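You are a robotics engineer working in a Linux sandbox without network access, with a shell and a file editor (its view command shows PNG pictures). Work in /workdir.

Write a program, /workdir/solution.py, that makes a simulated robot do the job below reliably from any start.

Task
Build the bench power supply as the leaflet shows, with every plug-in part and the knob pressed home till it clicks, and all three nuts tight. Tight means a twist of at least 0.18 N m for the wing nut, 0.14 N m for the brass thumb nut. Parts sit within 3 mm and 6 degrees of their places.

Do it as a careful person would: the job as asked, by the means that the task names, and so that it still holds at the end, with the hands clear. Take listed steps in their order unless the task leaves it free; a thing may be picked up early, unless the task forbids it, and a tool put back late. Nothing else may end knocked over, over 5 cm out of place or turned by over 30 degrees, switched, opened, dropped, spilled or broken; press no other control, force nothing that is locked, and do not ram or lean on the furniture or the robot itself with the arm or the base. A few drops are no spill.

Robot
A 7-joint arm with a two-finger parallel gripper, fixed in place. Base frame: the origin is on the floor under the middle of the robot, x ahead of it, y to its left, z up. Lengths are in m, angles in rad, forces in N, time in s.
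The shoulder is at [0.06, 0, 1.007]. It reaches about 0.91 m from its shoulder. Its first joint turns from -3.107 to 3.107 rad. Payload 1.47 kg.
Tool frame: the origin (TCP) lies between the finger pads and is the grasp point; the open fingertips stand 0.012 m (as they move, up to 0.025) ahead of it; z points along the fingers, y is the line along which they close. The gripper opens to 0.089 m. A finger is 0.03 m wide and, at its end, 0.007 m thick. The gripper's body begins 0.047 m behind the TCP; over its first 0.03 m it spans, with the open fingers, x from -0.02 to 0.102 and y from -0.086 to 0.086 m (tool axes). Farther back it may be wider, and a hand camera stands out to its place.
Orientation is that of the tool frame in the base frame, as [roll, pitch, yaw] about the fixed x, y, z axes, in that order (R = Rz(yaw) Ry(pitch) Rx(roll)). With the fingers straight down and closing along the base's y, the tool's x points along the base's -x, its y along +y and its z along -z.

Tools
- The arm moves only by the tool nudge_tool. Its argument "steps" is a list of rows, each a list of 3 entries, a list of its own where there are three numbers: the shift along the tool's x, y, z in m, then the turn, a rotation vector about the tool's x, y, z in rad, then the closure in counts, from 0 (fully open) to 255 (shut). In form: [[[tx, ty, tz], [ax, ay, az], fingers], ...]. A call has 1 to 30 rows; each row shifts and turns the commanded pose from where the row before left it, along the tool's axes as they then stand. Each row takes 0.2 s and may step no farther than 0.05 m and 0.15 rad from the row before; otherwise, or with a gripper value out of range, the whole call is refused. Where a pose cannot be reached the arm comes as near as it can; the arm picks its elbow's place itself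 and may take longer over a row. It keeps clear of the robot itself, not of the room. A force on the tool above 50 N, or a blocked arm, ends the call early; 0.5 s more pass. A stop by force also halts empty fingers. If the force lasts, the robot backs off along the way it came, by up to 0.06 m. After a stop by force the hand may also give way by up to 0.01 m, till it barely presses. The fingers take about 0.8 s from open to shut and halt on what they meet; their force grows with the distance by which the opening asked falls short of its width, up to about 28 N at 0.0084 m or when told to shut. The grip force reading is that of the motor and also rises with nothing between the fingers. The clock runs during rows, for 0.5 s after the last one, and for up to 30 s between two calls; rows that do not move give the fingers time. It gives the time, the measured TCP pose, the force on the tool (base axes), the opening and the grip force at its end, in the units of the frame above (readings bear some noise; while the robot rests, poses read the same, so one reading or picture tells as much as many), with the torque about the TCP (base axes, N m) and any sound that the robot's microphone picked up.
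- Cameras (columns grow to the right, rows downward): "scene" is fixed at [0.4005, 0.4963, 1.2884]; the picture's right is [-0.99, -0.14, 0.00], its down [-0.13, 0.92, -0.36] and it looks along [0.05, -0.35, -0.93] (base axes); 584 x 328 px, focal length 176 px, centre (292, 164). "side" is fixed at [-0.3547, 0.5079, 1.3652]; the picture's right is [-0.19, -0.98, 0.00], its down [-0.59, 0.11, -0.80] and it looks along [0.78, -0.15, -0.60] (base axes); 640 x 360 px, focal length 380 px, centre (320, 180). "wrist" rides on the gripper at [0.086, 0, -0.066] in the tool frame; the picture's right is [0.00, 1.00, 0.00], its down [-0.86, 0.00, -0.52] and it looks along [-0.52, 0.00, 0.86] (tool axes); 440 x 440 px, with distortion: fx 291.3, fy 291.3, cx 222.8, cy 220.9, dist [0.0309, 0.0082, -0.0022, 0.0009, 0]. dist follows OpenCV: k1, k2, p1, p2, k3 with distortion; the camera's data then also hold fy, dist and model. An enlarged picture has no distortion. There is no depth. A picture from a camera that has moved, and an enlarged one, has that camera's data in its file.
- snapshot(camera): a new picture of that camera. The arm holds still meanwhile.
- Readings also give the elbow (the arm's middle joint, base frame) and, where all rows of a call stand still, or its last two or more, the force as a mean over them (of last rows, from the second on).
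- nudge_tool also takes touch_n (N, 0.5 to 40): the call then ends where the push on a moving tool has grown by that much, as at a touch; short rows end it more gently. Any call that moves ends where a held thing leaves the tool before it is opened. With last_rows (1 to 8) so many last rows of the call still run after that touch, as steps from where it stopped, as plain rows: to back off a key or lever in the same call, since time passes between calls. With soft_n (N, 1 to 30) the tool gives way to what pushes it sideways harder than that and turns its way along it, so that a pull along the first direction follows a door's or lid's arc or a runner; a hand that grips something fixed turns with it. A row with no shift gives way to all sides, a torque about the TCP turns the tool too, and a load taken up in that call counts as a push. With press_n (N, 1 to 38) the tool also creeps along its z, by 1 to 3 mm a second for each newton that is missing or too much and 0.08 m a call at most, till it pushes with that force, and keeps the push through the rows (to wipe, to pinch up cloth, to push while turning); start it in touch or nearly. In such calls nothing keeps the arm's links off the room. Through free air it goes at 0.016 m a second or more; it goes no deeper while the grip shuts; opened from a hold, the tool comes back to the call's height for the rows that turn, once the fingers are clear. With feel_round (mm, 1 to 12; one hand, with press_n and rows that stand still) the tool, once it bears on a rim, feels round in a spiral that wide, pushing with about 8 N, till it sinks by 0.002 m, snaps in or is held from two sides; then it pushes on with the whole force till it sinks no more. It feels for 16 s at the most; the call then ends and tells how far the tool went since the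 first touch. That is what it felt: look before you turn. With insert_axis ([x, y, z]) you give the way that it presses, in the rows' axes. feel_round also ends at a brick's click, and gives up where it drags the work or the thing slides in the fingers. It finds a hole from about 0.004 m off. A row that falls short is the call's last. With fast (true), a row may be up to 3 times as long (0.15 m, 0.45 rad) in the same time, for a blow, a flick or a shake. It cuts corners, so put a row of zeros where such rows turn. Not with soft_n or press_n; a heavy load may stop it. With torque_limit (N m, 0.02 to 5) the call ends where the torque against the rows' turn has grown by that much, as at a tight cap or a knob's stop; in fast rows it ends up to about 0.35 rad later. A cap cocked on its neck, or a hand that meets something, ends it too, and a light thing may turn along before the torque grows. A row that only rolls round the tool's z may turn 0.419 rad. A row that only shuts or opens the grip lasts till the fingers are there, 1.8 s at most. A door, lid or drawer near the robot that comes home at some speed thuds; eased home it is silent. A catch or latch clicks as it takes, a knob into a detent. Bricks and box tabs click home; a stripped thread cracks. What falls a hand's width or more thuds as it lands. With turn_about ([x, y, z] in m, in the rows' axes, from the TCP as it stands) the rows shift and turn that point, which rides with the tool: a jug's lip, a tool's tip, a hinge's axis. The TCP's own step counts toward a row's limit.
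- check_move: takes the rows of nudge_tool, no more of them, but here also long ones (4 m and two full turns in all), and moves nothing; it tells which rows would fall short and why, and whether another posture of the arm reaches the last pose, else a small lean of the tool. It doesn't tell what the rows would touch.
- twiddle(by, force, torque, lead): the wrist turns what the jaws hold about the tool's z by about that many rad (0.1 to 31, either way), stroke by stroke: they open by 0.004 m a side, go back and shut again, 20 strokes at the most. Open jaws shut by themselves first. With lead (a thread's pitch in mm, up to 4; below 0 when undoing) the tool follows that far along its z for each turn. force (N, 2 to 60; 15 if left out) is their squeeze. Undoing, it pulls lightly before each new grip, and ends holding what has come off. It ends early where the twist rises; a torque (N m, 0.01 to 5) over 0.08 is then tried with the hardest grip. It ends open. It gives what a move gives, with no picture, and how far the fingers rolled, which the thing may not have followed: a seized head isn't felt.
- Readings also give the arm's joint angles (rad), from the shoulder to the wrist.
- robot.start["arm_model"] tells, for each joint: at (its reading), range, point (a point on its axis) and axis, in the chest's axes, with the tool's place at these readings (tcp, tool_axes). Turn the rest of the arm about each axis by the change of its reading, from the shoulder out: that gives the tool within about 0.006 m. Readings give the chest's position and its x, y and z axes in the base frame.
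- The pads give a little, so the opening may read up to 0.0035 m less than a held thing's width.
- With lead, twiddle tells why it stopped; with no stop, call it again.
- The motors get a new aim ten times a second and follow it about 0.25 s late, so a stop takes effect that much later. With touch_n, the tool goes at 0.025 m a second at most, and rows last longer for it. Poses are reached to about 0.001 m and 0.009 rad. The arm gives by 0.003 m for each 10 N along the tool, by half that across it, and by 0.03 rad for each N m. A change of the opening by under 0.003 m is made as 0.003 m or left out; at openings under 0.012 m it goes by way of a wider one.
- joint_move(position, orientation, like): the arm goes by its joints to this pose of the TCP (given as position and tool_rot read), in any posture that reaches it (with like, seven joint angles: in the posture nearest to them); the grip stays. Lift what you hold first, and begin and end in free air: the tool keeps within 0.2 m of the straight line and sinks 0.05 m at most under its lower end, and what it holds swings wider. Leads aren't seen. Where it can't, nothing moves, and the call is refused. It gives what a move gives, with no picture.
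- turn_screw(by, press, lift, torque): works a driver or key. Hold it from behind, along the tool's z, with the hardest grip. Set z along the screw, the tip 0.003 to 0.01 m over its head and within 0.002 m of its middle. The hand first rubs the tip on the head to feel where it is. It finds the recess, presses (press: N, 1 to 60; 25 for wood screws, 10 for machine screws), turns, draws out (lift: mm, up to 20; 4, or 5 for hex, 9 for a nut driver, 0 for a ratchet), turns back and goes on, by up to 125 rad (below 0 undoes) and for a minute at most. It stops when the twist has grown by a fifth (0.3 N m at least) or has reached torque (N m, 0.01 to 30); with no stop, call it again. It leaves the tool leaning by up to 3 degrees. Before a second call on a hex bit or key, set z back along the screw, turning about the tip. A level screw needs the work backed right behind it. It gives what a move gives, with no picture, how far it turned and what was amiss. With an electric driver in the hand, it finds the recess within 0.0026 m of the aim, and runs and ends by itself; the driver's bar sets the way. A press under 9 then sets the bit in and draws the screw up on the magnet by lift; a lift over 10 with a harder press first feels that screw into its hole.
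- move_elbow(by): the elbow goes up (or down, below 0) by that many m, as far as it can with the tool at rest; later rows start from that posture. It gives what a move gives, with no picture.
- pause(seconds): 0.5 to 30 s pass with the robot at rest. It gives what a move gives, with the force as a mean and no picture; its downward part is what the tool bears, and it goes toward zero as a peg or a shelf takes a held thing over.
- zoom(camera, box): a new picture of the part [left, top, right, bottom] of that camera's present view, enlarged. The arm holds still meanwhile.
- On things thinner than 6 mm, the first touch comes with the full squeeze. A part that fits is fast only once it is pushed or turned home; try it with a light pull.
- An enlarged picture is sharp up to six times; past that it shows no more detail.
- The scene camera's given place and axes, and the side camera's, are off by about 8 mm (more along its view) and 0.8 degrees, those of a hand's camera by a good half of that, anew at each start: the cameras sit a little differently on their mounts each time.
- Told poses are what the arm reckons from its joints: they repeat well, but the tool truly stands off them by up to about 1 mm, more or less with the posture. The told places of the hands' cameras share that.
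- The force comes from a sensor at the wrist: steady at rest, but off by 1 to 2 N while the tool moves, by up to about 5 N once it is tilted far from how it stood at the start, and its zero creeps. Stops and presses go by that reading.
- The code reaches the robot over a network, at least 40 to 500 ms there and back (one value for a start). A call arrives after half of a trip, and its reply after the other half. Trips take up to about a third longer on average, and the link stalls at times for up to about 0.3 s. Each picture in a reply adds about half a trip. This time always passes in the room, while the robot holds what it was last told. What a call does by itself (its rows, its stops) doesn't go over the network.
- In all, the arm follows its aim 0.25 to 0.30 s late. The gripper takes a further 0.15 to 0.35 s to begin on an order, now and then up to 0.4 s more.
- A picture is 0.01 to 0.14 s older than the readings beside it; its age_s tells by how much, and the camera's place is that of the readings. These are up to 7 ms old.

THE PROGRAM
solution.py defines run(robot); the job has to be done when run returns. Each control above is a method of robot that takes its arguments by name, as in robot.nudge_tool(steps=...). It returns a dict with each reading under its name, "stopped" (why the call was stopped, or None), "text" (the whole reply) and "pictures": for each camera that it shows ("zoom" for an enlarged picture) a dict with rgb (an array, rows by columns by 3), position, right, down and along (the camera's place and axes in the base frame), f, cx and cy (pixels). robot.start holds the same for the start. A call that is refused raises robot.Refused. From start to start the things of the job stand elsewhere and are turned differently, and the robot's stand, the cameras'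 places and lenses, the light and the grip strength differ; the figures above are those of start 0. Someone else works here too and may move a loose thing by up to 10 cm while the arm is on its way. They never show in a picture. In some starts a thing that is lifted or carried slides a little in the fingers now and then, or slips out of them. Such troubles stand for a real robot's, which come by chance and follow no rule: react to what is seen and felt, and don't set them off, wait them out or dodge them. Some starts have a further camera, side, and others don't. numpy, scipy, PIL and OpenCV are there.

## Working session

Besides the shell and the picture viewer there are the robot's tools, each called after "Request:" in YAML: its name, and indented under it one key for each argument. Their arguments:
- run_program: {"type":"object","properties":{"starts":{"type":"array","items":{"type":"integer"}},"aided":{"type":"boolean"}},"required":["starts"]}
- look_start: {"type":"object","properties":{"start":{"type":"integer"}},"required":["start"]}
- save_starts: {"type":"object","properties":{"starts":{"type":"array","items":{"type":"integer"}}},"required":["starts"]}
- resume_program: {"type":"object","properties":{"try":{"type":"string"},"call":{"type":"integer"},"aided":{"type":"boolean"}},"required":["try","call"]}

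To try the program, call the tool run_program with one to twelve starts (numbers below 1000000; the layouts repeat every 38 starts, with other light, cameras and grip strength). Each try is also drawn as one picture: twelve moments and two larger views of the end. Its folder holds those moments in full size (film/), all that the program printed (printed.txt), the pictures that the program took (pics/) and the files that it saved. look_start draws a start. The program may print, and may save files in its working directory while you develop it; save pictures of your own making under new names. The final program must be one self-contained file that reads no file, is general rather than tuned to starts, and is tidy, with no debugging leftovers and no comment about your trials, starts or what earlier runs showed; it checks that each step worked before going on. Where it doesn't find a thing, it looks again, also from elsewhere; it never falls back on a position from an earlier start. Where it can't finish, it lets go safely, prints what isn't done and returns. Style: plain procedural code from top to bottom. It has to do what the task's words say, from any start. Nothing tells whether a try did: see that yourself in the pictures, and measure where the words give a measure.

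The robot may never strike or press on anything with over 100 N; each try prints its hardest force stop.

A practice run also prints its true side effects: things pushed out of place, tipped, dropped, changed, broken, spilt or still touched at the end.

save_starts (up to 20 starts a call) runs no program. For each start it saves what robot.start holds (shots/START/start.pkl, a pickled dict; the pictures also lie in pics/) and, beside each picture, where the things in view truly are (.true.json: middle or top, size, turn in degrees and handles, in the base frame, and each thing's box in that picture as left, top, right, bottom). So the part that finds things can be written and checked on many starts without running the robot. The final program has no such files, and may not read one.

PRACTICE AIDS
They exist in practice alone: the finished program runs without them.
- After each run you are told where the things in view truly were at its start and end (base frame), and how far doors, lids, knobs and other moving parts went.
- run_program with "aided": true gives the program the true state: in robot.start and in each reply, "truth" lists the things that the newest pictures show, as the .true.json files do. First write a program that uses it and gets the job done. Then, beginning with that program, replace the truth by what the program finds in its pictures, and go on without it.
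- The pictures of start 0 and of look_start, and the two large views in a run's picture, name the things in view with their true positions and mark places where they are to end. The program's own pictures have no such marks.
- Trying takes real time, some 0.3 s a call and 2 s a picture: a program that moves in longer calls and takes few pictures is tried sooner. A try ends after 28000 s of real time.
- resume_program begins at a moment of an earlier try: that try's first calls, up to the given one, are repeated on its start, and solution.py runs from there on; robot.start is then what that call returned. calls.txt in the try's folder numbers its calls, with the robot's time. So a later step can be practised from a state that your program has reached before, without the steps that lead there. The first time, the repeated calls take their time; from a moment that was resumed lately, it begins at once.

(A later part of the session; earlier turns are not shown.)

```bash
cd /workdir && sed -n 900,1400p solution.py
```

```text
    return merit(shape, pose, views, screens, flat)


def leanings(shape, pose):
    """The pose, tipped by a good bit in each of four ways."""
    middle = apply(pose, shape['middle'])
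    along = unit(pose[:3, 2] * [1, 1, 0] if abs(pose[2, 2]) < 0.7 else pose[:3, 0] * [1, 1, 0])
    return [frame(middle, turn(axis, angle)) @ frame(-middle) @ pose
            for axis in (along, np.cross(UP, along)) for angle in (-24, 24)]


def swivelled(job, part, pose, views):
    """Fits of a lying part from the yaws that its edges suggest; a stubby one's colours tell little."""
    shape, middle = part['shape'], apply(pose, part['shape']['middle'])
    views, screens = seeing(views, middle) or views, screens_round(job, part, middle)
    poses = np.array([frame(middle, turn(UP, yaw)) @ frame(-middle) @ pose for yaw in range(0, 360, 8)])
    shifts = lattice(*[np.arange(-10, 11) * 0.4] * 2, [0])
    scores = sum(scan_edges(shape, poses, shifts, view, screens) for view in views[-3:])
    best = scores.max(1)
    peaks = np.flatnonzero((best >= np.roll(best, 1)) & (best >= np.roll(best, -1)))
    starts = [shifted(poses[i], shifts[scores[i].argmax()]) for i in peaks[np.argsort(-best[peaks])[:5]]]
    fits = [fit_edges(shape, start, views, (1.2, 0.9, 0.7), screens, at_rest(shape, start, job['floor'], True))
            for start in starts]
    return [merit(shape, fit, views, screens) for fit in fits]


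def laid_flat(job, shape, pose, eye):
    """The pose, levelled and moved along the line of sight till it lies on the bare ground."""
    middle, side = apply(pose, shape['middle']), pose[:3, np.abs(pose[2, :3]).argmax()]
    axes = swing(side * np.sign(side[2]) + 1e-9, UP) @ pose[:3, :3]
    height = height_at(job['ground'], middle) - ((shape['corners'] - shape['middle']) @ axes[2]).min()
    return frame(eye + (middle - eye) * (height - eye[2]) / (middle - eye)[2], axes) @ frame(-shape['middle'])


def floor_of(job):
    """The height of the fixed things and the fitted parts, narrowed and widened a little."""
    heights = draw_heights(job['ground'].copy(), fixtures(job) + solids_of(p for p in job['parts'] if p['done']))
    return -widen(-heights, 1.5), widen(heights, 1.5)


def near(solids, point, distance):
    return [s for s in solids if np.max(s['normals'] @ point - s['offsets']) < distance]


def screens_round(job, part, point):
    return near(FURNITURE + fixtures(job) + solids_of(others(job, part)), point, 45)


def rate(job, part, pose, views, flat=True):
    """What merit() makes of the part once it has been fitted from this rough pose."""
    middle = apply(pose, part['shape']['middle'])
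    return refine(part['shape'], pose, seeing(views, middle) or views, job['floor'],
                  screens_round(job, part, middle), flat)


def expect_others(job, part, views):
    known = fixtures(job) + solids_of(others(job, part)) + FURNITURE
    for view in views:
        expect(job, view, known)


def flat_fits(job, part, places, views):
    """Fits of the part from the likeliest of its poses that lie flat near the places."""
    shape, found = part['shape'], []
    for number, place in enumerate(places):
        found += [(score, (number, side), pose)
                  for score, side, pose in flat_poses(shape, place, seeing(views, place) or views, job['floor'])]
    found.sort(key=lambda f: -f[0])
    fits, tried = [], []
    for score, side, pose in found:
        if score > max(0, 0.5 * found[0][0]) and tried.count(side) < 2 and len(tried) < 9:
            fits.append(rate(job, part, pose, views))
            tried += [side] * (1 if shape['symmetry'] else 2)
    return fits


def varied(job, part, fits, views):
    """The fits, and more from the best of them: swivelled, laid on the ground and leaning."""
    shape, rated = part['shape'], sorted(fits, key=lambda r: -r['total'])
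    lying = [r for r in rated[:4] if abs(r['pose'][2, 2]) < 0.3]
    if lying and shape['spins'] and rated[0]['edges'] < 0.85:
        rated = sorted(rated + swivelled(job, part, lying[0]['pose'], views), key=lambda r: -r['total'])
    for first in rated[:4]:
        if first['total'] > 0.7 * rated[0]['total'] and not (in_holder(first['pose']) and first['edges'] > 0.6):
            low = laid_flat(job, shape, first['pose'], np.mean([view['camera'][:3, 3] for view in views], 0))
            rated += [rate(job, part, low, views)] if (first['pose'] - low)[2, 3] > 1.5 else []
            tipped = leanings(shape, first['pose']) if rated[0]['edges'] < 0.68 else []
            rated += [rate(job, part, pose, views, False) for pose in (first['pose'], *tipped)]
    return rated


def find_part(job, part, views, low, high):
    """The best pose of a part within the bounds, as merit() gives it, or None. A poor fit is
    tried anew from the places round it."""
    shape = part['shape']
    expect_others(job, part, views)
    fits = flat_fits(job, part, likely_places(shape, views, job['floor'], low, high), views)
    if part['pose'] is not None and seeing(views, middle_of(part)):
        fits.append(rate(job, part, part['pose'], views))
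    best = max(varied(job, part, fits, views), key=lambda r: r['total'], default=None)
    if best and best['edges'] < 0.55:
        places = apply(best['pose'], shape.get('mark', shape['middle'])) + lattice([-8, 8], [-8, 8], [0])
        fits = [best, *varied(job, part, flat_fits(job, part, places, views), views)]
        best = max(fits, key=lambda r: r['total'])
    return best


# ---------------------------------------------------------------- the arm

class Setback(Exception):
    """A step did not work; the message says what was seen or felt."""


class NoWay(Setback):
    """The arm cannot get to a pose."""


def arm_model(start):
    model, chest = start['arm_model'], np.array(start['chest position'])
    return dict(at=np.array(model['at']), range=np.array(model['range']),
                points=(np.array(model['point']) + chest) * 1000, axes=unit(model['axis']),
                tool=told_pose(start))


def told_pose(reply):
    return frame(np.array(reply['position']) * 1000,
                 Rotation.from_euler('xyz', reply['tool_rot']).as_matrix())


def tool_pose(job):
    return inverse(job['bench']) @ job['tool']


def shoulder(job):
    return apply(inverse(job['bench']), job['arm']['points'][0])


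def forward(job, angles):
    """The tool's pose and each joint's point and axis, in the bench frame."""
    arm, pose = job['arm'], inverse(job['bench'])
    turns = Rotation.from_rotvec(arm['axes'] * (angles - arm['at'])[:, None]).as_matrix()
    points, axes = np.zeros((7, 3)), np.zeros((7, 3))
    for i, (point, rotation) in enumerate(zip(arm['points'], turns)):
        points[i], axes[i] = apply(pose, point), pose[:3, :3] @ arm['axes'][i]
        pose = pose @ frame(point - rotation @ point, rotation)
    return pose @ arm['tool'], points, axes


def posture(job, pose, spare=0.15, fold=3.14):
    """Joint angles for the pose with the elbow up and clear of the room, or None. The elbow folds
    no further than this, and keeps some angle to spare when stretched, as does the last joint."""
    x, y = apply(job['bench'], pose[:3, 3] - 250 * pose[:3, 2])[:2] - job['arm']['points'][0, :2]
    angles = np.array([np.arctan2(y, x), 0.0, 0.0, 1.7, 0.0, 1.2, 0.0])
    low, high = job['arm']['range'].T + [[0.08], [-0.08]]
    low[[3, 4, 6]], high[[3, 4, 6]] = (0.35 + spare, -2.2, -9), (fold, 2.2, 9)
    now = forward(job, angles)[0]
    relative = now[:3, :3].T @ swing(pose[:3, 2], now[:3, 2]) @ pose[:3, :3]
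    angles[6] = np.arctan2(relative[1, 0], relative[0, 0])
    for _ in range(30):
        now, points, axes = forward(job, angles)
        error = np.r_[(pose - now)[:3, 3] / 300, rotation_vector(pose[:3, :3] @ now[:3, :3].T)]
        if np.linalg.norm(error) < 1e-3:
            angles[6] = (angles[6] + np.pi) % (2 * np.pi) - np.pi
            links = np.vstack([np.linspace(points[3], points[5], 6), points[6]])
            clear = (links[:, 2] - 60 > height_at(job['skyline'], links)).all()
            return angles if clear and abs(angles[6]) < 2.93 - spare else None
        slopes = np.vstack([np.cross(axes, now[:3, 3] - points).T / 300, axes.T]) * [1, 1, 0.3, 1, 1, 1, 1]
        step = slopes.T @ np.linalg.solve(slopes @ slopes.T + 3e-4 * np.eye(6), error)
        step[2] *= 0.3
        angles = np.clip(angles + step * min(1.0, 0.5 / np.abs(step).max()), low, high)
    return None


def counts(gap):
    return int(np.clip(round(255 * (1 - gap / OPEN)), 0, 255))


def rows_through(job, poses, stride, sweep=0.14):
    rows, last = [], job['aim']
    for pose in poses:
        shift, spin = (pose - last)[:3, 3], rotation_vector(last[:3, :3].T @ pose[:3, :3])
        count = int(max(np.linalg.norm(shift) / stride, np.linalg.norm(spin) / sweep)) + 1
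        for k in range(count):
            axes = last[:3, :3] @ Rotation.from_rotvec(spin * k / count).as_matrix()
            rows.append([(axes.T @ shift / count / 1000).tolist(), (spin / count).tolist(),
                         counts(job['gap'])])
        last = pose
    return rows


def listen(job, reply):
    """Takes in the readings, counts the clicks, and notices if the held part has left the fingers."""
    part = job['held']
    job.update(reply=reply, tool=shifted(told_pose(reply), job['offset']))
    job['clicks'] += any(line.startswith('heard') and ('snap' in line or 'click' in line)
                         for line in reply['text'].splitlines())
    if part and ('left the tool' in (reply['stopped'] or '')
                 or reply['finger_gap'] * 1000 < job['move']['width'] / 2):
        lose(part, apply(tool_pose(job) @ job['in_hand'], part['shape']['middle']))
        job.update(held=None, aim=tool_pose(job))
        raise Setback(f'the {part["name"]} slipped out of the fingers')


def nudge(job, rows, **options):
    """Runs the rows and keeps track of the commanded pose; gives the reason for a stop, or None."""
    for first in range(0, len(rows), 30):
        start = job['aim']
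        listen(job, job['robot'].nudge_tool(steps=rows[first:first + 30], **options))
        for shift, spin, _ in rows[first:first + 30]:
            job['aim'] = job['aim'] @ twist(np.r_[np.multiply(shift, 1000), spin])
        if job['reply']['stopped'] or 'press_n' in options:
            way = UP if 'press_n' in options else unit((inverse(start) @ job['aim'])[:3, 3])
            way = job['aim'][:3, :3] @ options.get('insert_axis', way)
            job['aim'] = shifted(job['aim'], way * ((tool_pose(job) - job['aim'])[:3, 3] @ way))
            mend_aim(job, 0.0 if 'now the measured' in (job['reply']['stopped'] or '') else 2.0)
            return job['reply']['stopped']
    return None


def mend_aim(job, play=0.65):
    """The motors follow the aim in steps of 1 mm along the base's axes and of half a degree. Where
    the tool is further from the aim than that explains, the aim is brought nearer to it."""
    axes, error = job['bench'][:3, :3], inverse(job['aim']) @ tool_pose(job)
    shift, spin = axes @ (tool_pose(job) - job['aim'])[:3, 3], rotation_vector(error)
    shift = np.where(np.abs(shift) > play, shift - 0.4 * play * np.sign(shift), 0)
    spin *= max(0, 1 - 0.005 / np.linalg.norm(spin)) if np.linalg.norm(spin) > 0.0075 else 0
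    job['aim'] = shifted(job['aim'], shift @ axes) @ twist(np.r_[0, 0, 0, spin])


def still(job, count=1):
    return [[[0, 0, 0], [0, 0, 0], counts(job['gap'])]] * count


def travel(job, *poses, stride=40.0):
    """Straight moves through free air, which have to arrive."""
    stopped = nudge(job, rows_through(job, poses, stride) + still(job))
    if stopped:
        raise Setback(f'the move was stopped: {stopped}')
    mend_aim(job, 1.2)
    if np.linalg.norm((tool_pose(job) - poses[-1])[:3, 3]) > 12:
        raise Setback('the arm fell short of its aim')


def set_gap(job, gap):
    """Opens or shuts the fingers; gives the opening that they come to."""
    job['gap'] = gap
    nudge(job, still(job, 2))
    return job['reply']['finger_gap'] * 1000


def swing_to(job, pose, angles):
    """A move by the joints, high over the bench; gives whether the arm found a way."""
    told = shifted(job['bench'] @ pose, -job['offset'])
    try:
        reply = job['robot'].joint_move(
            position=(told[:3, 3] / 1000).tolist(), like=angles.tolist(),
            orientation=Rotation.from_matrix(told[:3, :3]).as_euler('xyz').tolist())
    except job['robot'].Refused:
        return False
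    listen(job, reply)
    job['aim'] = tool_pose(job) if reply['stopped'] else pose
    if reply['stopped']:
        raise Setback(f'the move was stopped: {reply["stopped"]}')
    return True


def hand_points(job):
    gap = job['reply']['finger_gap'] * 1000
    points = [finger_points(gap, gap), BODY_POINTS]
    if job['held']:
        points.append(apply(job['in_hand'], job['held']['shape']['edges'][::4, :3]))
    return np.vstack(points)


def ways_to(job, goal, angles):
    """Tool poses from here to the goal: as the joints swing, in a straight line, and densely on that line."""
    start, now = job['aim'], np.array(job['reply']['joint angles'])
    count = int(max(np.linalg.norm((goal - start)[:2, 3]) / 36, np.abs(angles - now).sum() / 0.3,
                    np.abs(angles - now).max() / 0.13)) + 2
    arc = np.array([forward(job, between)[0] for between in np.linspace(now, angles, count)])
    line = arc.copy()
    line[:, :3, 3] = np.linspace(start[:3, 3], goal[:3, 3], count)
    line[0], line[-1] = start, goal
    return arc, line, np.array([shifted(a, (b - a)[:3, 3] * share)
                                for a, b in zip(line, line[1:]) for share in (0, 0.33, 0.67, 1)])


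def glide(job, goal, angles, maps):
    """Goes to the pose on a straight, low line, if the arm can; gives whether it did."""
    _, line, dense = ways_to(job, goal, angles)
    room = headroom(maps[9.0], dense, hand_points(job))
    if room.min() < 10:
        line[:, 2, 3] = (dense[:, 2, 3] + 14 - room).max()
    line[1:-1, 2, 3] = np.maximum(line[1:-1, 2, 3], line[[0, -1], 2, 3].min())
    rows = rows_through(job, line[::-1][::len(line) // 14 + 1][::-1], 1000.0, 3.0)
    if 'would fall short' in job['robot'].check_move(steps=rows):
        return False
    for leg in ([line[0]], line[1:], [goal]):
        if len(leg) > 1 or abs((leg[0] - job['aim'])[2, 3]) > 1:
            travel(job, *leg)
    return True


def rise_for_swing(job, goal, maps):
    """Lifts the hand till its swing to the goal, raised alike, clears all; gives how far. The arm's
    posture changes as it rises, so the swing is then reckoned anew."""
    lift = 0.0
    for spare in (0, 20):
        angles = posture(job, raised(goal, lift), 0.0)
        if angles is not None:
            arc, _, dense = ways_to(job, raised(goal, lift), angles)
            wanting = 45 - headroom(maps[9.0], np.concatenate([arc, dense]), hand_points(job)).min()
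            if wanting > spare:
                travel(job, raised(job['aim'], wanting))
                lift += wanting
    return lift


def go(job, goal, maps):
    """Up, across and down to a pose. A load is carried low if it can be. Where the arm finds no
    way by its joints, it swings part of the way and does the rest in a line."""
    angles, now = posture(job, goal, 0.0), np.array(job['reply']['joint angles'])
    if angles is None:
        raise NoWay('the pose is out of reach')
    if (job['held'] or np.abs(angles - now).max() < 0.25) and glide(job, goal, angles, maps):
        return
    lift = rise_for_swing(job, goal, maps)
    if swing_to(job, raised(goal, lift), angles):
        return travel(job, goal) if lift > 0 else None
    for share in (0.8, 0.5):
        part_way = now + (angles - now) * share
        if swing_to(job, raised(forward(job, part_way)[0], lift), part_way):
            break
    if not glide(job, goal, angles, maps):
        raise NoWay('the arm finds no way to the pose')


# ---------------------------------------------------------------- looking

def camera_of(job, told):
    return inverse(job['bench']) @ told @ job['mount']


def make_view(job, picture, distance):
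    axes = Rotation.from_matrix(np.array([picture['right'], picture['down'], picture['along']]).T)
    told = frame(np.array(picture['position']) * 1000, axes.as_matrix())
    gap = job['reply']['finger_gap'] * 1000
    return dict(rgb=picture['rgb'], f=picture['f'], told=told, range=distance, camera=camera_of(job, told),
                centre=np.array([picture['cx'], picture['cy']]) - 0.5,
                screens=moved(finger_solids(gap), tool_pose(job)))


def look(job, target=None, radius=None):
    """An enlarged picture of the hand's camera, of all within the radius round the target."""
    lens = job['lens']
    size = lens['rgb'].shape[0]
    half, middle, distance = size / 2, np.array([size, size]) / 2, 450.0
    if target is not None:
        x, y, z = apply(inverse(tool_pose(job) @ LENS @ job['mount']), target)
        distance = float(np.linalg.norm([x, y, z]))
        half = np.clip(lens['f'] * radius * distance / z ** 2, size / 12, half)
        middle = np.clip(np.array([x, y]) * lens['f'] / z + [lens['cx'], lens['cy']], half, size - half)
    (left, top), side = (middle - half).astype(int).tolist(), int(2 * half)
    picture = job['robot'].zoom(camera='wrist', box=[left, top, left + side, top + side])['pictures']['zoom']
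    job['tool'] = shifted(job['tool'], np.array(picture['position']) * 1000 - apply(job['tool'], LENS[:3, 3]))
    return make_view(job, picture, distance)


def viewpoint(target, eye, heading, dip=8.0):
    """The tool pose that puts the camera at the eye, on the heading's side of the hand."""
    along = unit(target - eye)
    right = unit(np.cross(along, heading))
    axes = np.array([right, np.cross(along, right), along]).T @ turn((1, 0, 0), -dip)
    return frame(eye, axes) @ inverse(LENS)


def go_to_see(job, target, distance, bearing, slant, maps, heading=None):
    """Brings the camera near the wanted line of sight; bearing 0 is from beyond the target."""
    outward = unit((target - shoulder(job)) * [1, 1, 0])
    wanted = turn(UP, bearing) @ (outward * np.sin(np.radians(slant)) + UP * np.cos(np.radians(slant)))
    side = (bearing + 180) % 360 - 180
    headings = [turn(UP, yaw) @ outward
                for yaw in (np.clip(side, -110, 110) if slant > 25 else 0, np.clip(side, -50, 50), 0)]
    for retreat in (0.0, 0.15, -0.15, 0.3, -0.3, 0.45, 0.6):
        eye = target + unit(wanted - outward * retreat) * distance
        for ahead in headings if heading is None else [heading, *headings]:
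            pose = viewpoint(target, eye, ahead)
            if headroom(maps[9.0], pose, hand_points(job)) > 20 and posture(job, pose, fold=2.72) is not None:
                with suppress(NoWay):
                    return go(job, pose, maps)
    raise Setback('no place to look from')


def oblongs_in(view):
    """Poses that the board would have if it were one of the large orange oblongs in the view, the
    neatest first. The camera's colour cast is not known yet, so several depths of orange are tried."""
    red, green, blue = np.moveaxis(blurred(view['rgb']) + 5, 2, 0)
    eye, axes, found = view['camera'][:3, 3], view['camera'][:3, :3], []
    for depth in (1.7, 2.1, 2.6, 3.2, 3.9):
        orange = ((red > depth * blue) & (red > 1.15 * green) & (green > 1.2 * blue)).astype('u1')
        orange = cv2.morphologyEx(orange, cv2.MORPH_CLOSE, np.ones((5, 5)))
        for contour in cv2.findContours(orange, cv2.RETR_EXTERNAL, cv2.CHAIN_APPROX_NONE)[0]:
            if cv2.contourArea(contour) > 5000 and within(view, contour, 2).all():
                rays = np.c_[(contour[:, 0] - view['centre']) / view['f'], np.ones(len(contour))] @ axes.T
                rim = (1000 * rays[:, :2] / -rays[:, 2:]).astype('f4')
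                middle, sides, angle = cv2.minAreaRect(rim)
                place = eye + np.r_[middle, -1000] * (262 + 164) / sum(sides)
                if 1.46 < max(sides) / min(sides) < 1.74:
                    found.append((cv2.contourArea(rim) / np.prod(sides),
                                  frame(place, turn(UP, angle + 90 * (sides[1] > sides[0])))))
    return [pose for fill, pose in sorted(found, key=lambda f: -f[0]) if fill > 0.7]


def level(pose):
    return pose[:2, 2] * 2000


def align(job, shape, pose, views, shift, yaw):
    """Fits a level shape whose pose is known to within about this shift (mm) and yaw (degrees)."""
    for view in views:
        expect(job, view, [])
    poses, scores = climb(np.array([pose] * 4), shape['middle'], lambda p: colour_scores(shape, p, views)[0],
                          shift, (0, 0, yaw), 16)
    return fit_edges(shape, poses[scores.argmax()], views, (2, 1.5, 1, 0.8), belief=level)


def move_frame(job, change, views=()):
    """Takes a pose of the bench frame as its new origin."""
    job['bench'], job['aim'] = job['bench'] @ change, inverse(change) @ job['aim']
    for view in views:
        view.update(screens=moved(view['screens'], inverse(change)), camera=camera_of(job, view['told']))
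        view.pop('table', None)


def recognise_board(job, board):
    """Makes the board the origin of the bench frame, if its sockets are where they belong. The plate
    on either side of it tells the camera's colour cast."""
    view, sockets, before, guesses = look(job, board[:3, 3], 170), job['sockets'], job['bench'], []
    beside = lattice(np.r_[-176:-146:3, 149:179:3], np.arange(-80, 81, 4), [-12])
    plate = np.median(colours_along(view, project(view, apply(board, beside))[0][None], 0.7)[0], 0) / PLATE
    job['cast'] = plate / plate[1]
    for yaw in (0, 180):
        guess = before @ board @ frame(axes=turn(UP, yaw)) @ frame(-BOARD_MIDDLE)
        move_frame(job, inverse(job['bench']) @ guess, [view])
        pose = align(job, sockets, frame(), [view], 6.0, 1.5)
        guesses.append((merit(sockets, pose, [view], [])['colour'], guess @ pose))
    share, best = max(guesses, key=lambda g: g[0])
    move_frame(job, inverse(job['bench']) @ (best if share > 0.4 else before))
    return share > 0.4


def find_bench(job):
    """Looks round from high up till the board is seen."""
    centre = shoulder(job)
    for radius, height in ((470, 260), (380, 330), (560, 220)):
        for bearing in (22, 60, -20, -65):
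            outward = turn(UP, bearing) @ [1, 0, 0]
            eye = centre + outward * (radius - 60) + UP * height
            pose = viewpoint(centre + outward * radius - UP * 250, eye, outward)
            angles = posture(job, pose, fold=2.72)
            if angles is None:
                continue
            lift = centre[2] + 80 - tool_pose(job)[2, 3]
            if lift > 0:
                travel(job, raised(tool_pose(job), lift))
            if swing_to(job, pose, angles) and any(recognise_board(job, board) for board in oblongs_in(look(job))[:3]):
                job['skyline'] = widen(job['ground'], 45)
                return
    raise Setback('the board is nowhere to be seen')


def fit_mount(job, views):
    """Finds the camera's error on its mount and the board's pose that make the views agree.
    Each view may also be shifted a little, as the arm's own error differs with its posture."""
    sockets = job['sockets']
    poses = [align(job, sockets, frame(), [view], 6.0, 1.0) for view in views]
    stiffness = np.r_[[0.2] * 3, [60] * 3, [0.2] * 3, [60] * 3, [2.0] * 3 * len(views)]
    for reach in (20.0, 3.0, 2.0, 2.0, 1.5, 1.0, 0.8):
        matches = [match_edges(sockets, p, v, min(reach, 1.0), v['screens']) for p, v in zip(poses, views)]

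        def placed(x):
            return [v['camera'] @ inverse(twist(x[6:12])) @ inverse(v['camera']) @ shifted(twist(x[:6]), s)
                    for v, s in zip(views, x[12:].reshape(-1, 3))]

        step = solve(lambda x: np.concatenate([misfit(m, p) for m, p in zip(matches, placed(x))]),
                     np.concatenate([m['strength'] * m['length'] for m in matches]), len(stiffness), reach,
                     lambda x: np.r_[x * stiffness, 20 * level(job['bench'] @ twist(x[:6]))])
        job['mount'] = job['mount'] @ twist(step[6:12])
        move_frame(job, twist(step[:6]), views)
        poses = [frame(shift) for shift in step[12:].reshape(-1, 3)]
    support = [edge_share(sockets, pose, [view]) for pose, view in zip(poses, views)]
    return np.median(support) > 0.6 and np.median(np.abs(step[12:])) < 1.0


def calibrate(job):
    """Looks at the board from all sides, to learn how the camera sits on its mount."""
    maps = height_maps(job)
    for distance in (290, 320, 260):
        views = []
        for bearing, slant in ((0, 0), (100, 42), (60, 30), (180, 15), (-60, 30), (-100, 42)):
            go_to_see(job, BOARD_MIDDLE, distance, bearing, slant, maps)
```

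```bash
cd /workdir && sed -n 1400,1880p solution.py
```

```text
            go_to_see(job, BOARD_MIDDLE, distance, bearing, slant, maps)
            views.append(look(job, BOARD_MIDDLE, 125))
        if fit_mount(job, views):
            return
    raise Setback('the views of the board do not agree')


def fit_plate(job, views):
    """Makes the plate the origin of the bench frame; the board has some play on it."""
    plate = align(job, job['holders'], frame(), views, 1.5, 1.0)
    plate[2, 3] = 0.0
    move_frame(job, plate, views)
    job['board'] = inverse(plate)
    job['floor'] = floor_of(job)


ZONES = np.array([(-285, 100, 0), (10, 100, 0), (325, 100, 0)], float)
FAR_ZONES = np.array([(-300, 60, 0), (0, 140, 0), (300, 140, 0), (560, 40, 0)], float)
DESK = ((-445, -78), (720, 280))

# The order in which parts are sought, the plainest first, and the stretch of x to try first.
SEARCH = {
    'meter panel': (-110, 110),
    **dict.fromkeys(['transformer', 'rubber pad', 'clamp disc', 'rectifier', 'yellow fuse', 'red fuse',
                     'knob', 'wing nut'], (-445, -100)),
    **dict.fromkeys(['regulator card', 'capacitor', 'purple relay', 'orange relay', 'white relay',
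                     'terminal block', 'thumb nut', 'spacer'], (100, 520)),
}


def survey_views(job, middle, bearings):
    """Pictures of a third of the desk, in four tiles from each of the sides."""
    maps, views = height_maps(job), []
    for bearing in bearings:
        go_to_see(job, middle, 420, bearing, 17, maps, heading=(0, 1, 0))
        views += [look(job, middle + (x, y, 0), 108) for x in (-92, 92) for y in (-92, 92)]
    return views


def convincing(job, part, found, edges=0.45):
    """Whether what was found has the part's edges and colours, and is not in the place of another."""
    if found is None or found['glimpsed'] or found['edges'] < edges:
        return False
    if found['colour'] < np.clip(0.8 - 1.5 * found['edges'], -0.4, -0.1):
        return False
    points = apply(found['pose'], part['shape']['body'])
    solids = near(solids_of(others(job, part)), points.mean(0), 100)
    on_desk = points[:, 1].mean() > DESK[0][1] and height_at(job['ground'], points.mean(0)) < 1
    return on_desk and inside(solids, points, -1.0).mean() < 0.1


def note_pose(job, part, pose):
    """Notes where a loose part is; one that seems to float or sink a little is on what is under it."""
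    gap = float(headroom(job['floor'][0], pose, bearing_points(part['shape'], pose)))
    part['pose'] = raised(pose, -gap if -2.5 < gap < 6.5 else 0)


def survey(job):
    """Finds the plate and the parts, each first on its own side and then anywhere."""
    views = [survey_views(job, middle, (-90, 90)) for middle in ZONES]
    fit_plate(job, sum(views, []))
    for anywhere in (False, True):
        for part in sorted(job['parts'], key=lambda p: list(SEARCH).index(p['name'])):
            left, right = (DESK[0][0], DESK[1][0]) if anywhere else SEARCH[part['name']]
            if part['pose'] is None:
                shown = [v for middle, some in zip(ZONES, views) if left < middle[0] < right for v in some]
                found = find_part(job, part, shown, (left, DESK[0][1]), (right, DESK[1][1]))
                if convincing(job, part, found):
                    note_pose(job, part, found['pose'])
                elif not anywhere:
                    lose(part, found['pose'][:3, 3] if found else np.array([(left + right) / 2, 100, 0]))


def new_job(robot):
    """All that is known about the job. The told places of the tool and of its camera differ by an
    offset; the camera's are the ones used."""
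    ground = draw_heights(np.full(MAP_SIZE, DESK_TOP, 'f4'), GROUND + FURNITURE)
    lens, told = robot.start['pictures']['wrist'], told_pose(robot.start)
    offset = np.array(lens['position']) * 1000 - apply(told, LENS[:3, 3])
    return dict(robot=robot, reply=robot.start, arm=arm_model(robot.start), lens=lens, offset=offset,
                tool=shifted(told, offset), aim=shifted(told, offset), gap=OPEN, held=None, clicks=0,
                bench=frame(), board=frame(), mount=frame(), cast=np.ones(3), parts=make_parts(),
                sockets=make_shape(SOCKETS, 2.5, 3000), holders=make_shape(HOLDERS, 2.0, 1500),
                ground=ground, skyline=np.full(MAP_SIZE, -1e4, 'f4'), felt=[])


# ---------------------------------------------------------------- choosing a move
# A move is one grasp that takes a part from where it is to a goal; risks add up, 0.1 is small.

STRAIGHT, SLIGHT, STEEP = (0,), (-28, -14, 14, 28), (-60, -52, -45, -37, -30, 30, 37, 45, 52, 60)
SLACKS, SLACK_RISKS = np.array([3.5, 1.8, 0.9]), np.array([0.0, 0.06, 0.4])
STRAINS = np.array([0.2, 0.25, 0.15, 0.3])
HOVER = 95.0
DOWN = turn((0, 1, 0), 180)


def spun(shape, pose):
    """The poses, turned about the part's axis, that are as good as this one."""
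    step = 15 if shape['spins'] else 360 // shape['symmetry']
    return [pose @ frame(axes=turn(UP, angle)) for angle in range(0, 360, step)]


def rest_of(part, roll=0):
    """The axis of the part that points up, and the like poses of the part that have it so. A round
    part that lies on its side may be thought of as rolled a little."""
    shape, pose = part['shape'], part['pose']
    flip = frame(shape['middle'], turn((0, 1, 0), 180)) @ frame(-shape['middle'])
    if shape['reversible'] and pose[2, 2] < 0:
        pose = pose @ flip
    if shape['spins'] and abs(pose[2, 2]) < 0.7:
        pose = pose @ frame(axes=turn(UP, roll - np.degrees(np.arctan2(pose[2, 0], pose[2, 1]))))
    side = np.abs(pose[2, :3]).argmax()
    up = np.eye(3)[side] * np.sign(pose[2, side])
    if side == 2:
        return up, spun(shape, pose) if shape['symmetry'] == 0 else [pose]
    return up, [pose, pose @ flip] if shape['reversible'] else [pose]


def grasps(shape, up, leans):
    """For each orientation of the hand: the width, tool poses in the part's frame, their risks."""
    for number, (axis, width, low, high, breadth, *at) in enumerate(shape['grips']):
        closing = np.eye(3)['xyz'.index(axis)]
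        centre = np.r_[at or (0, 0), (low + high) / 2]
        extent = np.array([breadth, breadth, (high - low) / 2]) * (1 - closing)
        face = lattice(*[np.linspace(-e, e, 25)[1::2] if e else [0] for e in extent])
        size = 2 * np.linalg.norm(extent)
        for lean in leans if abs(closing @ up) < 0.5 else ():
            ahead = turn(closing, lean) @ -up
            for side in (closing,) if abs(up[2]) and not shape['symmetry'] else (closing, -closing):
                axes = np.array([np.cross(side, ahead), side, ahead]).T
                local, reach = face @ axes, np.abs(ahead) @ extent
                tips = lattice(np.arange(-18, 19, 3), [0], np.arange(-reach, reach + 4, 1 + reach / 20))
                inset = np.minimum(14.5 - np.abs(local[:, 0] - tips[:, :1]), tips[:, 2:] - 1 - local[:, 2])
                hold = size * np.clip(inset / 1.5, 0, 1).mean(1) ** (1 / np.count_nonzero(extent))
                slipping = np.exp(-hold / min(4.5, size / 4))
                risks = slipping + 0.01 * min(number ** 3, 10) + (2e-4 if lean in STEEP else 1e-3) * tips[:, 0] ** 2
                places = tips - UP * tip_depth(width)
                body = (shape['edges'][:, :3] - centre) @ axes
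                wide = body[np.abs(body[:, 1]) > width / 2 + 1.5]
                clear = ((np.abs(wide[:, 0] - tips[:, :1]) > 15) | (wide[:, 2] > tips[:, 2:] - 0.5)).all(1)
                clear &= body[:, 2].min() - places[:, 2] > -42
                for x, _, z in (np.reshape(shape['prongs'].get(width, ()), (-1, 3)) - centre) @ axes:
                    clear &= (np.abs(x - tips[:, 0]) < 14.5) & (z < tips[:, 2] + 1)
                good = clear & (risks < 0.4) & (np.abs(slipping - np.roll(slipping, 1)) > 5e-4)
                if good.any():
                    yield width, np.array([frame(centre + axes @ p, axes) for p in places[good]]), risks[good]


def crowding(maps, poses, width, slack):
    """The risk, at each tool pose, that the hand meets something."""
    fingers, shape, poses = finger_points(width, width + 2 * slack), poses.shape[:-2], poses.reshape(-1, 4, 4)
    room = headroom(maps[MARGINS[0]], poses, fingers[fingers[:, 2] > fingers[:, 2].max() - 0.1][::3])
    room[room > 0] = headroom(maps[9.0], poses[room > 0], BODY_POINTS) - 5
    room[room > 0] = headroom(maps[MARGINS[0]], poses[room > 0], fingers)
    free = room > 0
    if free.any():
        room[free] = np.max([np.minimum(m, 2 * headroom(maps[m], poses[free], fingers)) for m in MARGINS], 0)
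    return np.where(room > 0.5, np.exp(-np.abs(room) / 0.8), np.inf).reshape(shape)


def strain(job, tool, known):
    """The risk that the arm does not get to the pose from above: with its elbow folded, or with
    its wrist nearly straight or turned far round. Known keeps the answers."""
    key = (*np.round(tool[:3, :3].ravel() * 20), *np.round(tool[:3, 3] / 15))
    if key not in known:
        postures = [posture(job, raised(tool, height), fold=3.1) for height in (0, 18, 50, HOVER)]
        known[key] = np.inf
        if all(angles is not None for angles in postures):
            most, least = np.abs(postures).max(0), np.abs(postures).min(0)
            known[key] = np.maximum([most[2] - 0.5, most[3] - 2.6, most[4] - 1.5, 0.45 - least[5]], 0) @ STRAINS
    return known[key]


def moves_to(job, part, maps, goals, leans, roll=0):
    """The moves to any of the goals (pose, risk, drop and purpose of each), reach aside."""
    shape, (up, starts) = part['shape'], rest_of(part, roll)
    ends = np.array([raised(goal['pose'], goal['drop']) for goal in goals])
    normal = starts[0][:3, :3] @ up
    way_in = [frame(normal * (h + shape['dig'])) for h in ((0, 7, 15, 25) if normal[2] < 0.995 else (0,))]
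    hand, options = tool_pose(job)[:3, :3], []
    for width, tools, risks in grasps(shape, up, leans):
        usable = np.flatnonzero(ends[:, 2, :3] @ tools[0][:3, 2] < -0.47)
        if len(usable) == 0:
            continue
        taking = np.array(starts)[:, None] @ tools
        first = np.array([np.max([crowding(maps, way @ taking, width, slack) for way in way_in], 0) + risk
                          for slack, risk in zip(SLACKS, SLACK_RISKS)])
        open_to = np.flatnonzero(np.isfinite(first).any((0, 1)))
        if len(open_to):
            leaving = ends[usable, None] @ tools[open_to]
            last = np.array([crowding(maps, leaving, width, slack) + risk
                             for slack, risk in zip(SLACKS, SLACK_RISKS[:2])])
            blind = headroom(maps[MARGINS[0]], taking[:, None, open_to], SIGHT_POINTS) < 0
            total = first.min(0)[:, None, open_to] + last.min(0) + risks[open_to] + 0.1 * blind
            for i, j in np.argwhere(np.isfinite(total).any(2)):
                k, goal = total[i, j].argmin(), goals[usable[j]]
                tool = taking[i, open_to[k]]
                turning = sum(3 - np.trace(tool[:3, :3].T @ other) for other in (hand, hand, leaving[j, k, :3, :3]))
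                tried = sum(np.sum(pose[:3, :3] * axes) > 2.85
                            for axes in part['failed'] for pose in (tool, leaving[j, k]))
                options.append(dict(
                    goal, part=part, width=width, normal=normal, tool=tool, end=leaving[j, k],
                    pose=goal['pose'] @ inverse(starts[i]) @ part['pose'],
                    risk=total[i, j, k] + goal['risk'] + 0.002 * turning + 0.06 * (leans != STRAIGHT)
                    + 0.005 * abs(roll) + 0.05 * tried ** 1.5 + 0.1 * part['misfits'].count(width),
                    gaps=width + 2 * SLACKS[[first[:, i, open_to[k]].argmin(), last[:, j, k].argmin()]]))
    return options


def free_spots(job, part, maps, count=4):
    """Places on the bare plate, clear of other things and handy for the arm, with their room."""
    heights = maps[MARGINS[0]]
    room = np.minimum(cv2.distanceTransform((heights < 0.5).astype('u1'), cv2.DIST_L2, 5),
                      2 * cv2.distanceTransform((heights > -0.5).astype('u1'), cv2.DIST_L2, 5))
    places = lattice(np.arange(-390, 390, 6), np.arange(-40, 260, 6), [0])
    room = height_at(room, places)
    reach = np.linalg.norm((places - shoulder(job))[:, :2], axis=1)
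    worth = (np.minimum(room, 55) - 0.03 * np.linalg.norm(places - middle_of(part), axis=1)
             - 0.2 * np.maximum(np.abs(reach - 500) - 130, 0))
    spots = []
    for _ in range(count):
        best = worth.argmax()
        spots.append((places[best], room[best]))
        worth[np.linalg.norm(places - places[best], axis=1) < 70] = -np.inf
    return spots


def resting_goals(job, part, maps, rests, purpose, risk):
    """Goals on the bare plate, with the part turned by one of the rests."""
    shape, goals = part['shape'], []
    for rest in rests:
        points = (shape['corners'] - shape['middle']) @ rest.T
        radius, height = np.linalg.norm(points[:, :2], axis=1).max(), np.ptp(points[:, 2])
        drops = (0.0, 3.0, 5.5) if height < 0.9 * 2 * radius else (0.0,)
        for place, room in free_spots(job, part, maps):
            outward = np.degrees(np.arctan2(*(place - shoulder(job))[1::-1]))
            goals += [dict(pose=frame(place - UP * points[:, 2].min(), turn(UP, outward + yaw) @ rest)
                           @ frame(-shape['middle']), drop=drop, purpose=purpose, name=(*place, yaw),
                           risk=risk + 0.01 * drop + np.exp((radius + 4 - room) / 5))
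                      for yaw in range(0, 360, 45) for drop in drops if room > radius + 4]
    return goals


def holder_goals(part, maps):
    """Goals in the part's holders, where these are free."""
    shape = part['shape']
    return [dict(pose=pose, drop=drop, purpose='hold', risk=0.12 + 0.012 * drop)
            for x, y in shape['holders'] for pose in spun(shape, frame((x, y, 8))) for drop in (0.0, 2.0)
            if headroom(maps[3.0], pose, shape['body']) > -0.5]


def onward_goals(job, part, maps):
    """Goals that bring the part nearer to being mounted, each lot with the hand's leans for it."""
    shape, up = part['shape'], rest_of(part)[0]
    drops, lift = ((0.0,), part['entry']) if part['fixing'] == 'screw' else ((0.0, 2.0, 4.0), 0)
    seats = [dict(pose=raised(pose, lift), drop=drop, purpose='mount', risk=0.012 * drop + 0.1 * (up[2] < 0.5))
             for pose in spun(shape, job['board'] @ part['seat']) for drop in drops]
    if up[2] > 0.5:
        return [(seats, STRAIGHT), (seats if part['fixing'] != 'screw' else [], SLIGHT)]
    if up[2] < -0.5:
        return [(resting_goals(job, part, maps, resting_turns(shape)[2:4], 'turn', 0.0), STEEP)]
    if shape['holders']:
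        return [(seats + holder_goals(part, maps), STEEP)]
    return [(resting_goals(job, part, maps, [np.eye(3)], 'turn', 0.0), STEEP)]


def least_risky(job, part, maps, lots):
    """The best move to the goals; each lot is tried only if those before it gave no good one."""
    best, known = dict(risk=np.inf), {}
    for goals, leans, *roll in lots:
        if goals and best['risk'] > (0.4 if leans == STEEP or roll else 0.17):
            for move in sorted(moves_to(job, part, maps, goals, leans, *roll), key=lambda m: m['risk']):
                for key in ('tool', 'end'):
                    if move['risk'] < best['risk'] - 0.01:
                        move['risk'] += strain(job, move[key], known)
                best = move if move['risk'] < best['risk'] - 0.01 else best
    return best


def onward_move(job, part, maps):
    return least_risky(job, part, maps, onward_goals(job, part, maps))


def shifting_move(job, part, maps, tried=()):
    """The best move that puts the part on a free spot with the same side up."""
    up = rest_of(part)[0]
    goals = resting_goals(job, part, maps, [swing(up + 1e-9, UP)], 'shift', 0.1 + 0.1 * part['shifts'])
    goals = [goal for goal in goals if goal['name'] not in tried]
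    rolls = (-10, 10, -18, 18) if part['shape']['symmetry'] == 0 and up[2] == 0 else ()
    return least_risky(job, part, maps, [(goals, leans) for leans in (STRAIGHT, SLIGHT, STEEP)]
                       + [(goals, leans, roll) for leans in (STRAIGHT, SLIGHT) for roll in rolls])


def dragging_move(job, part, maps):
    """A move that drags the part by its top, with the shut fingertips, to where it has more room."""
    points = apply(part['pose'], part['shape']['hull'])
    heights, foot = maps[MARGINS[0]], height_at(job['ground'], middle_of(part))
    room = cv2.distanceTransform((np.abs(heights - foot) < 0.5).astype('u1'), cv2.DIST_L2, 5)
    top = points[points[:, 2] > points[:, 2].max() - 1].mean(0) + UP * tip_depth(0)
    ways = [np.linspace(0, turn(UP, angle) @ (20, 0, 0), 6) for angle in range(0, 360, 20)]
    gains = [np.minimum(height_at(room, points + way[-1]), 20).mean()
             - np.minimum(height_at(room, points), 20).mean() for way in ways]
    for i in np.argsort(gains)[::-1]:
        clear = headroom(heights, [frame(shift) for shift in ways[i][1:]], points).min() > -1.5
        for yaw in range(0, 360, 30) if clear and gains[i] > 2 else ():
            tools = np.array([frame(top + shift, turn(UP, yaw) @ DOWN) for shift in ways[i]])
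            if crowding(maps, raised(tools, -1.0), 0.0, 0.5).max() < 0.5 and strain(job, tools[0], {}) < 1:
                return dict(part=part, purpose='drag', risk=0.8, tool=tools[0], end=tools[-1], normal=UP, width=0.0,
                            gaps=(0.0, 0.0), drop=0.0, pose=shifted(part['pose'], ways[i][-1]))
    return dict(risk=np.inf)


def own_move(job, part):
    """The best move of the part itself: onward, or else to a spot from where it can go onward."""
    maps = height_maps(job, part)
    best, tried = onward_move(job, part, maps), []
    while best['risk'] > 0.4 and len(tried) < 6:
        move = shifting_move(job, part, maps, tried)
        if move['risk'] >= best['risk']:
            break
        tried.append(move['name'])
        after = onward_move(job, dict(part, pose=move['pose']), maps)['risk']
        best = min(best, dict(move, risk=move['risk'] + max(after - 0.2, 0)), key=lambda m: m['risk'])
    return best


def choose_move(job, part):
    """The next move for a part: its own, else one of a neighbour that clears its way, else a drag."""
    best = own_move(job, part)
    neighbours = sorted((p for p in others(job, part) if p['pose'] is not None and not p['placed']),
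                        key=lambda p: np.linalg.norm(middle_of(p) - middle_of(part)) - p['shape']['radius'])
    for other in neighbours[:3]:
        move = shifting_move(job, other, height_maps(job, other)) if best['risk'] > 0.55 else best
        if move['risk'] < best['risk']:
            trial = dict(job, parts=[dict(p, pose=move['pose']) if p is other else p for p in job['parts']])
            best = min(best, dict(move, risk=move['risk'] + own_move(trial, part)['risk']), key=lambda m: m['risk'])
    if best['risk'] > 0.8:
        best = min(best, dragging_move(job, part, height_maps(job, part)), key=lambda m: m['risk'])
    if not np.isfinite(best['risk']):
        lose(part, middle_of(part))
        raise Setback('there is no room to take hold of it')
    return best


# ---------------------------------------------------------------- taking and putting down

def creep(job, pose, back, heights, touch=4.0):
    """Closes in on a pose by stages, from the side of back, until the tool touches something.
    Gives how far short of the pose the tool stands, and whether it touched."""
    for height in heights:
        goal = shifted(pose, back * height)
        for _ in range(2):
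            before = tool_pose(job)
            stride = np.clip(np.linalg.norm((goal - before)[:3, 3]) / 5, 1.0, 4.0)
            stopped = nudge(job, rows_through(job, [goal], stride), touch_n=touch)
            if not stopped or height == heights[-1]:
                break
        if stopped:
            break
        mend_aim(job)
    return float((tool_pose(job) - pose)[:3, 3] @ back), bool(stopped)


def look_closely(job, move):
    """Finds the part anew on the way down to it."""
    part = move['part']
    middle, radius = middle_of(part), part['shape']['radius']
    job['gap'] = move['gaps'][0]
    above = shifted(move['tool'], 25 * move['normal'])
    if posture(job, raised(above, HOVER - 25)) is None:
        above = raised(move['tool'], 25)
    part['failed'].append(move['tool'][:3, :3])
    go(job, raised(above, HOVER - 25), height_maps(job))
    views = [look(job, middle, radius + 40)]
    travel(job, raised(above, 22))
    views.append(look(job, middle, radius + 12))
    found = find_part(job, part, views, middle[:2] - 35, middle[:2] + 35)
    if not convincing(job, part, found, max(0.5, 0.59 - 0.03 * part['misses'])):
        part['misses'] += 1
        lose(part, middle)
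        raise Setback(f'the {part["name"]} is not where it was seen')
    part['failed'].pop()
    note_pose(job, part, found['pose'])


def approach(job, part):
    """Brings the hand over the part, or over one in its way; gives the move."""
    move = choose_move(job, part)
    for _ in range(3):
        look_closely(job, move)
        planned, move = move, choose_move(job, part)
        change = inverse(planned['tool']) @ move['tool']
        if move['part'] is planned['part'] and np.linalg.norm(change[:3, 3]) < 25 and np.trace(change[:3, :3]) > 2.8:
            return move
    part, before = move['part'], move['part']['pose']
    look_closely(job, move)
    if not inside(solids_of([part]), apply(before, part['shape']['hull']), 1.5).all():
        raise Setback(f'the views of the {part["name"]} do not agree')
    part['pose'] = before
    return move


def drag(job, move):
    """Draws a part away from what hems it in, with a light push on its top."""
    part = move['part']
    travel(job, raised(move['tool'], 10))
    short, touched = creep(job, move['tool'], UP, (5, -3), 2.5)
    if touched and short < 3:
        way = job['aim'][:3, :3].T @ (move['end'] - move['tool'])[:3, 3]
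        nudge(job, [[(way / 10000).tolist(), [0, 0, 0], counts(0.0)]] * 10, press_n=3)
        part['pose'] = move['pose']
    travel(job, raised(job['aim'], 20), stride=8.0)


def pose_in_hand(shape, before, tool, view, margin):
    """How a held shape sits between the pads, the share of its edges that agree, and whether it has
    slid. One picture tells little of its distance and pitch, so a slide has to be the better
    account of it by the margin."""
    middle = apply(before, shape['middle'])
    sight = unit(middle - LENS[:3, 3])

    def change(pose, start):
        moved_by = inverse(tool) @ pose @ inverse(start)
        return apply(moved_by, middle) - middle, rotation_vector(moved_by)

    def fitted(start, reaches, firmness):
        def between_pads(pose):
            shift, spin = change(pose, start)
            return np.r_[firmness * shift @ sight, 0.5 * shift[1], spin * (100, 15 * firmness, 100)]

        pose = fit_edges(shape, tool @ start, [view], reaches, belief=between_pads)
        return pose, edge_share(shape, pose, [view])

    def oddness(shift, spin):
        return np.linalg.norm(shift * (0.01, 0.02, 0.005), axis=-1) + 0.15 * spin

    def worth(fit):
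        shift, spin = change(fit[0], before)
        return fit[1] - oddness(shift, np.linalg.norm(spin))

    kept, share = max((fitted(before, (reach, 0.6, 0.5, 0.4), 40) for reach in (0.7, 1.5)), key=worth)
    if share < 0.96 - margin:
        slides = lattice(np.arange(-36, 37) * 0.35, np.arange(-2, 3) * 0.35, np.arange(-4, 5) * 2.5)
        slides = slides @ np.array([np.cross((0, 1, 0), sight), (0, 1, 0), sight])
        pitches = np.arange(-30, 31, 2.0)
        turned = [frame(middle, turn((0, 1, 0), pitch)) @ frame(-middle) @ before for pitch in pitches]
        scores = scan_edges(shape, tool @ turned, slides @ tool[:3, :3].T, view)
        scores = scores / max(scores.max(), 1e-6) - oddness(slides, np.radians(np.abs(pitches))[:, None])
        starts = [before]
        for _ in range(6):
            i, j = np.unravel_index(scores.argmax(), scores.shape)
            starts.append(shifted(turned[i], slides[j]))
            scores[np.ix_(np.abs(pitches - pitches[i]) < 3, np.linalg.norm(slides - slides[j], axis=1) < 1.5)] = -9
        slid = max((fitted(start, (0.8, 0.6, 0.5, 0.4), 0.7) for start in starts), key=worth)
        if worth(slid) > worth((kept, share)) + margin:
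            return inverse(tool) @ slid[0], slid[1], True
    return inverse(tool) @ kept, share, False


def check_hold(job, margin=0.08):
    """Measures how the held part sits between the pads, in case it has slid. Gives the view, or
    None if other things hide most of the part."""
    part, before = job['held'], job['in_hand']
    shape, pose = part['shape'], tool_pose(job) @ before
    middle = apply(pose, shape['middle'])
    view = look(job, middle, shape['radius'] + 14)
    in_the_open = len(outline(shape, pose, view, view['screens'])[0])
    view['screens'] += near(FURNITURE + solids_of(others(job)), (middle + view['camera'][:3, 3]) / 2, 60)
    if len(outline(shape, pose, view, view['screens'])[0]) <= 0.4 * in_the_open:
        return None
    in_hand, edges, slid = pose_in_hand(job['likeness'], before, tool_pose(job), view, margin)
    if edges < 0.45:
        raise Setback(f'the {part["name"]} does not sit in the fingers as it should')
    job.update(in_hand=in_hand, slid=job['slid'] or slid)
    return view


def grip(job, move):
    """Goes down round the part and shuts the fingers; notes how the part looks between them."""
    part, normal, width = move['part'], move['normal'], move['width']
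    tool, pose = move['tool'], part['pose']
```

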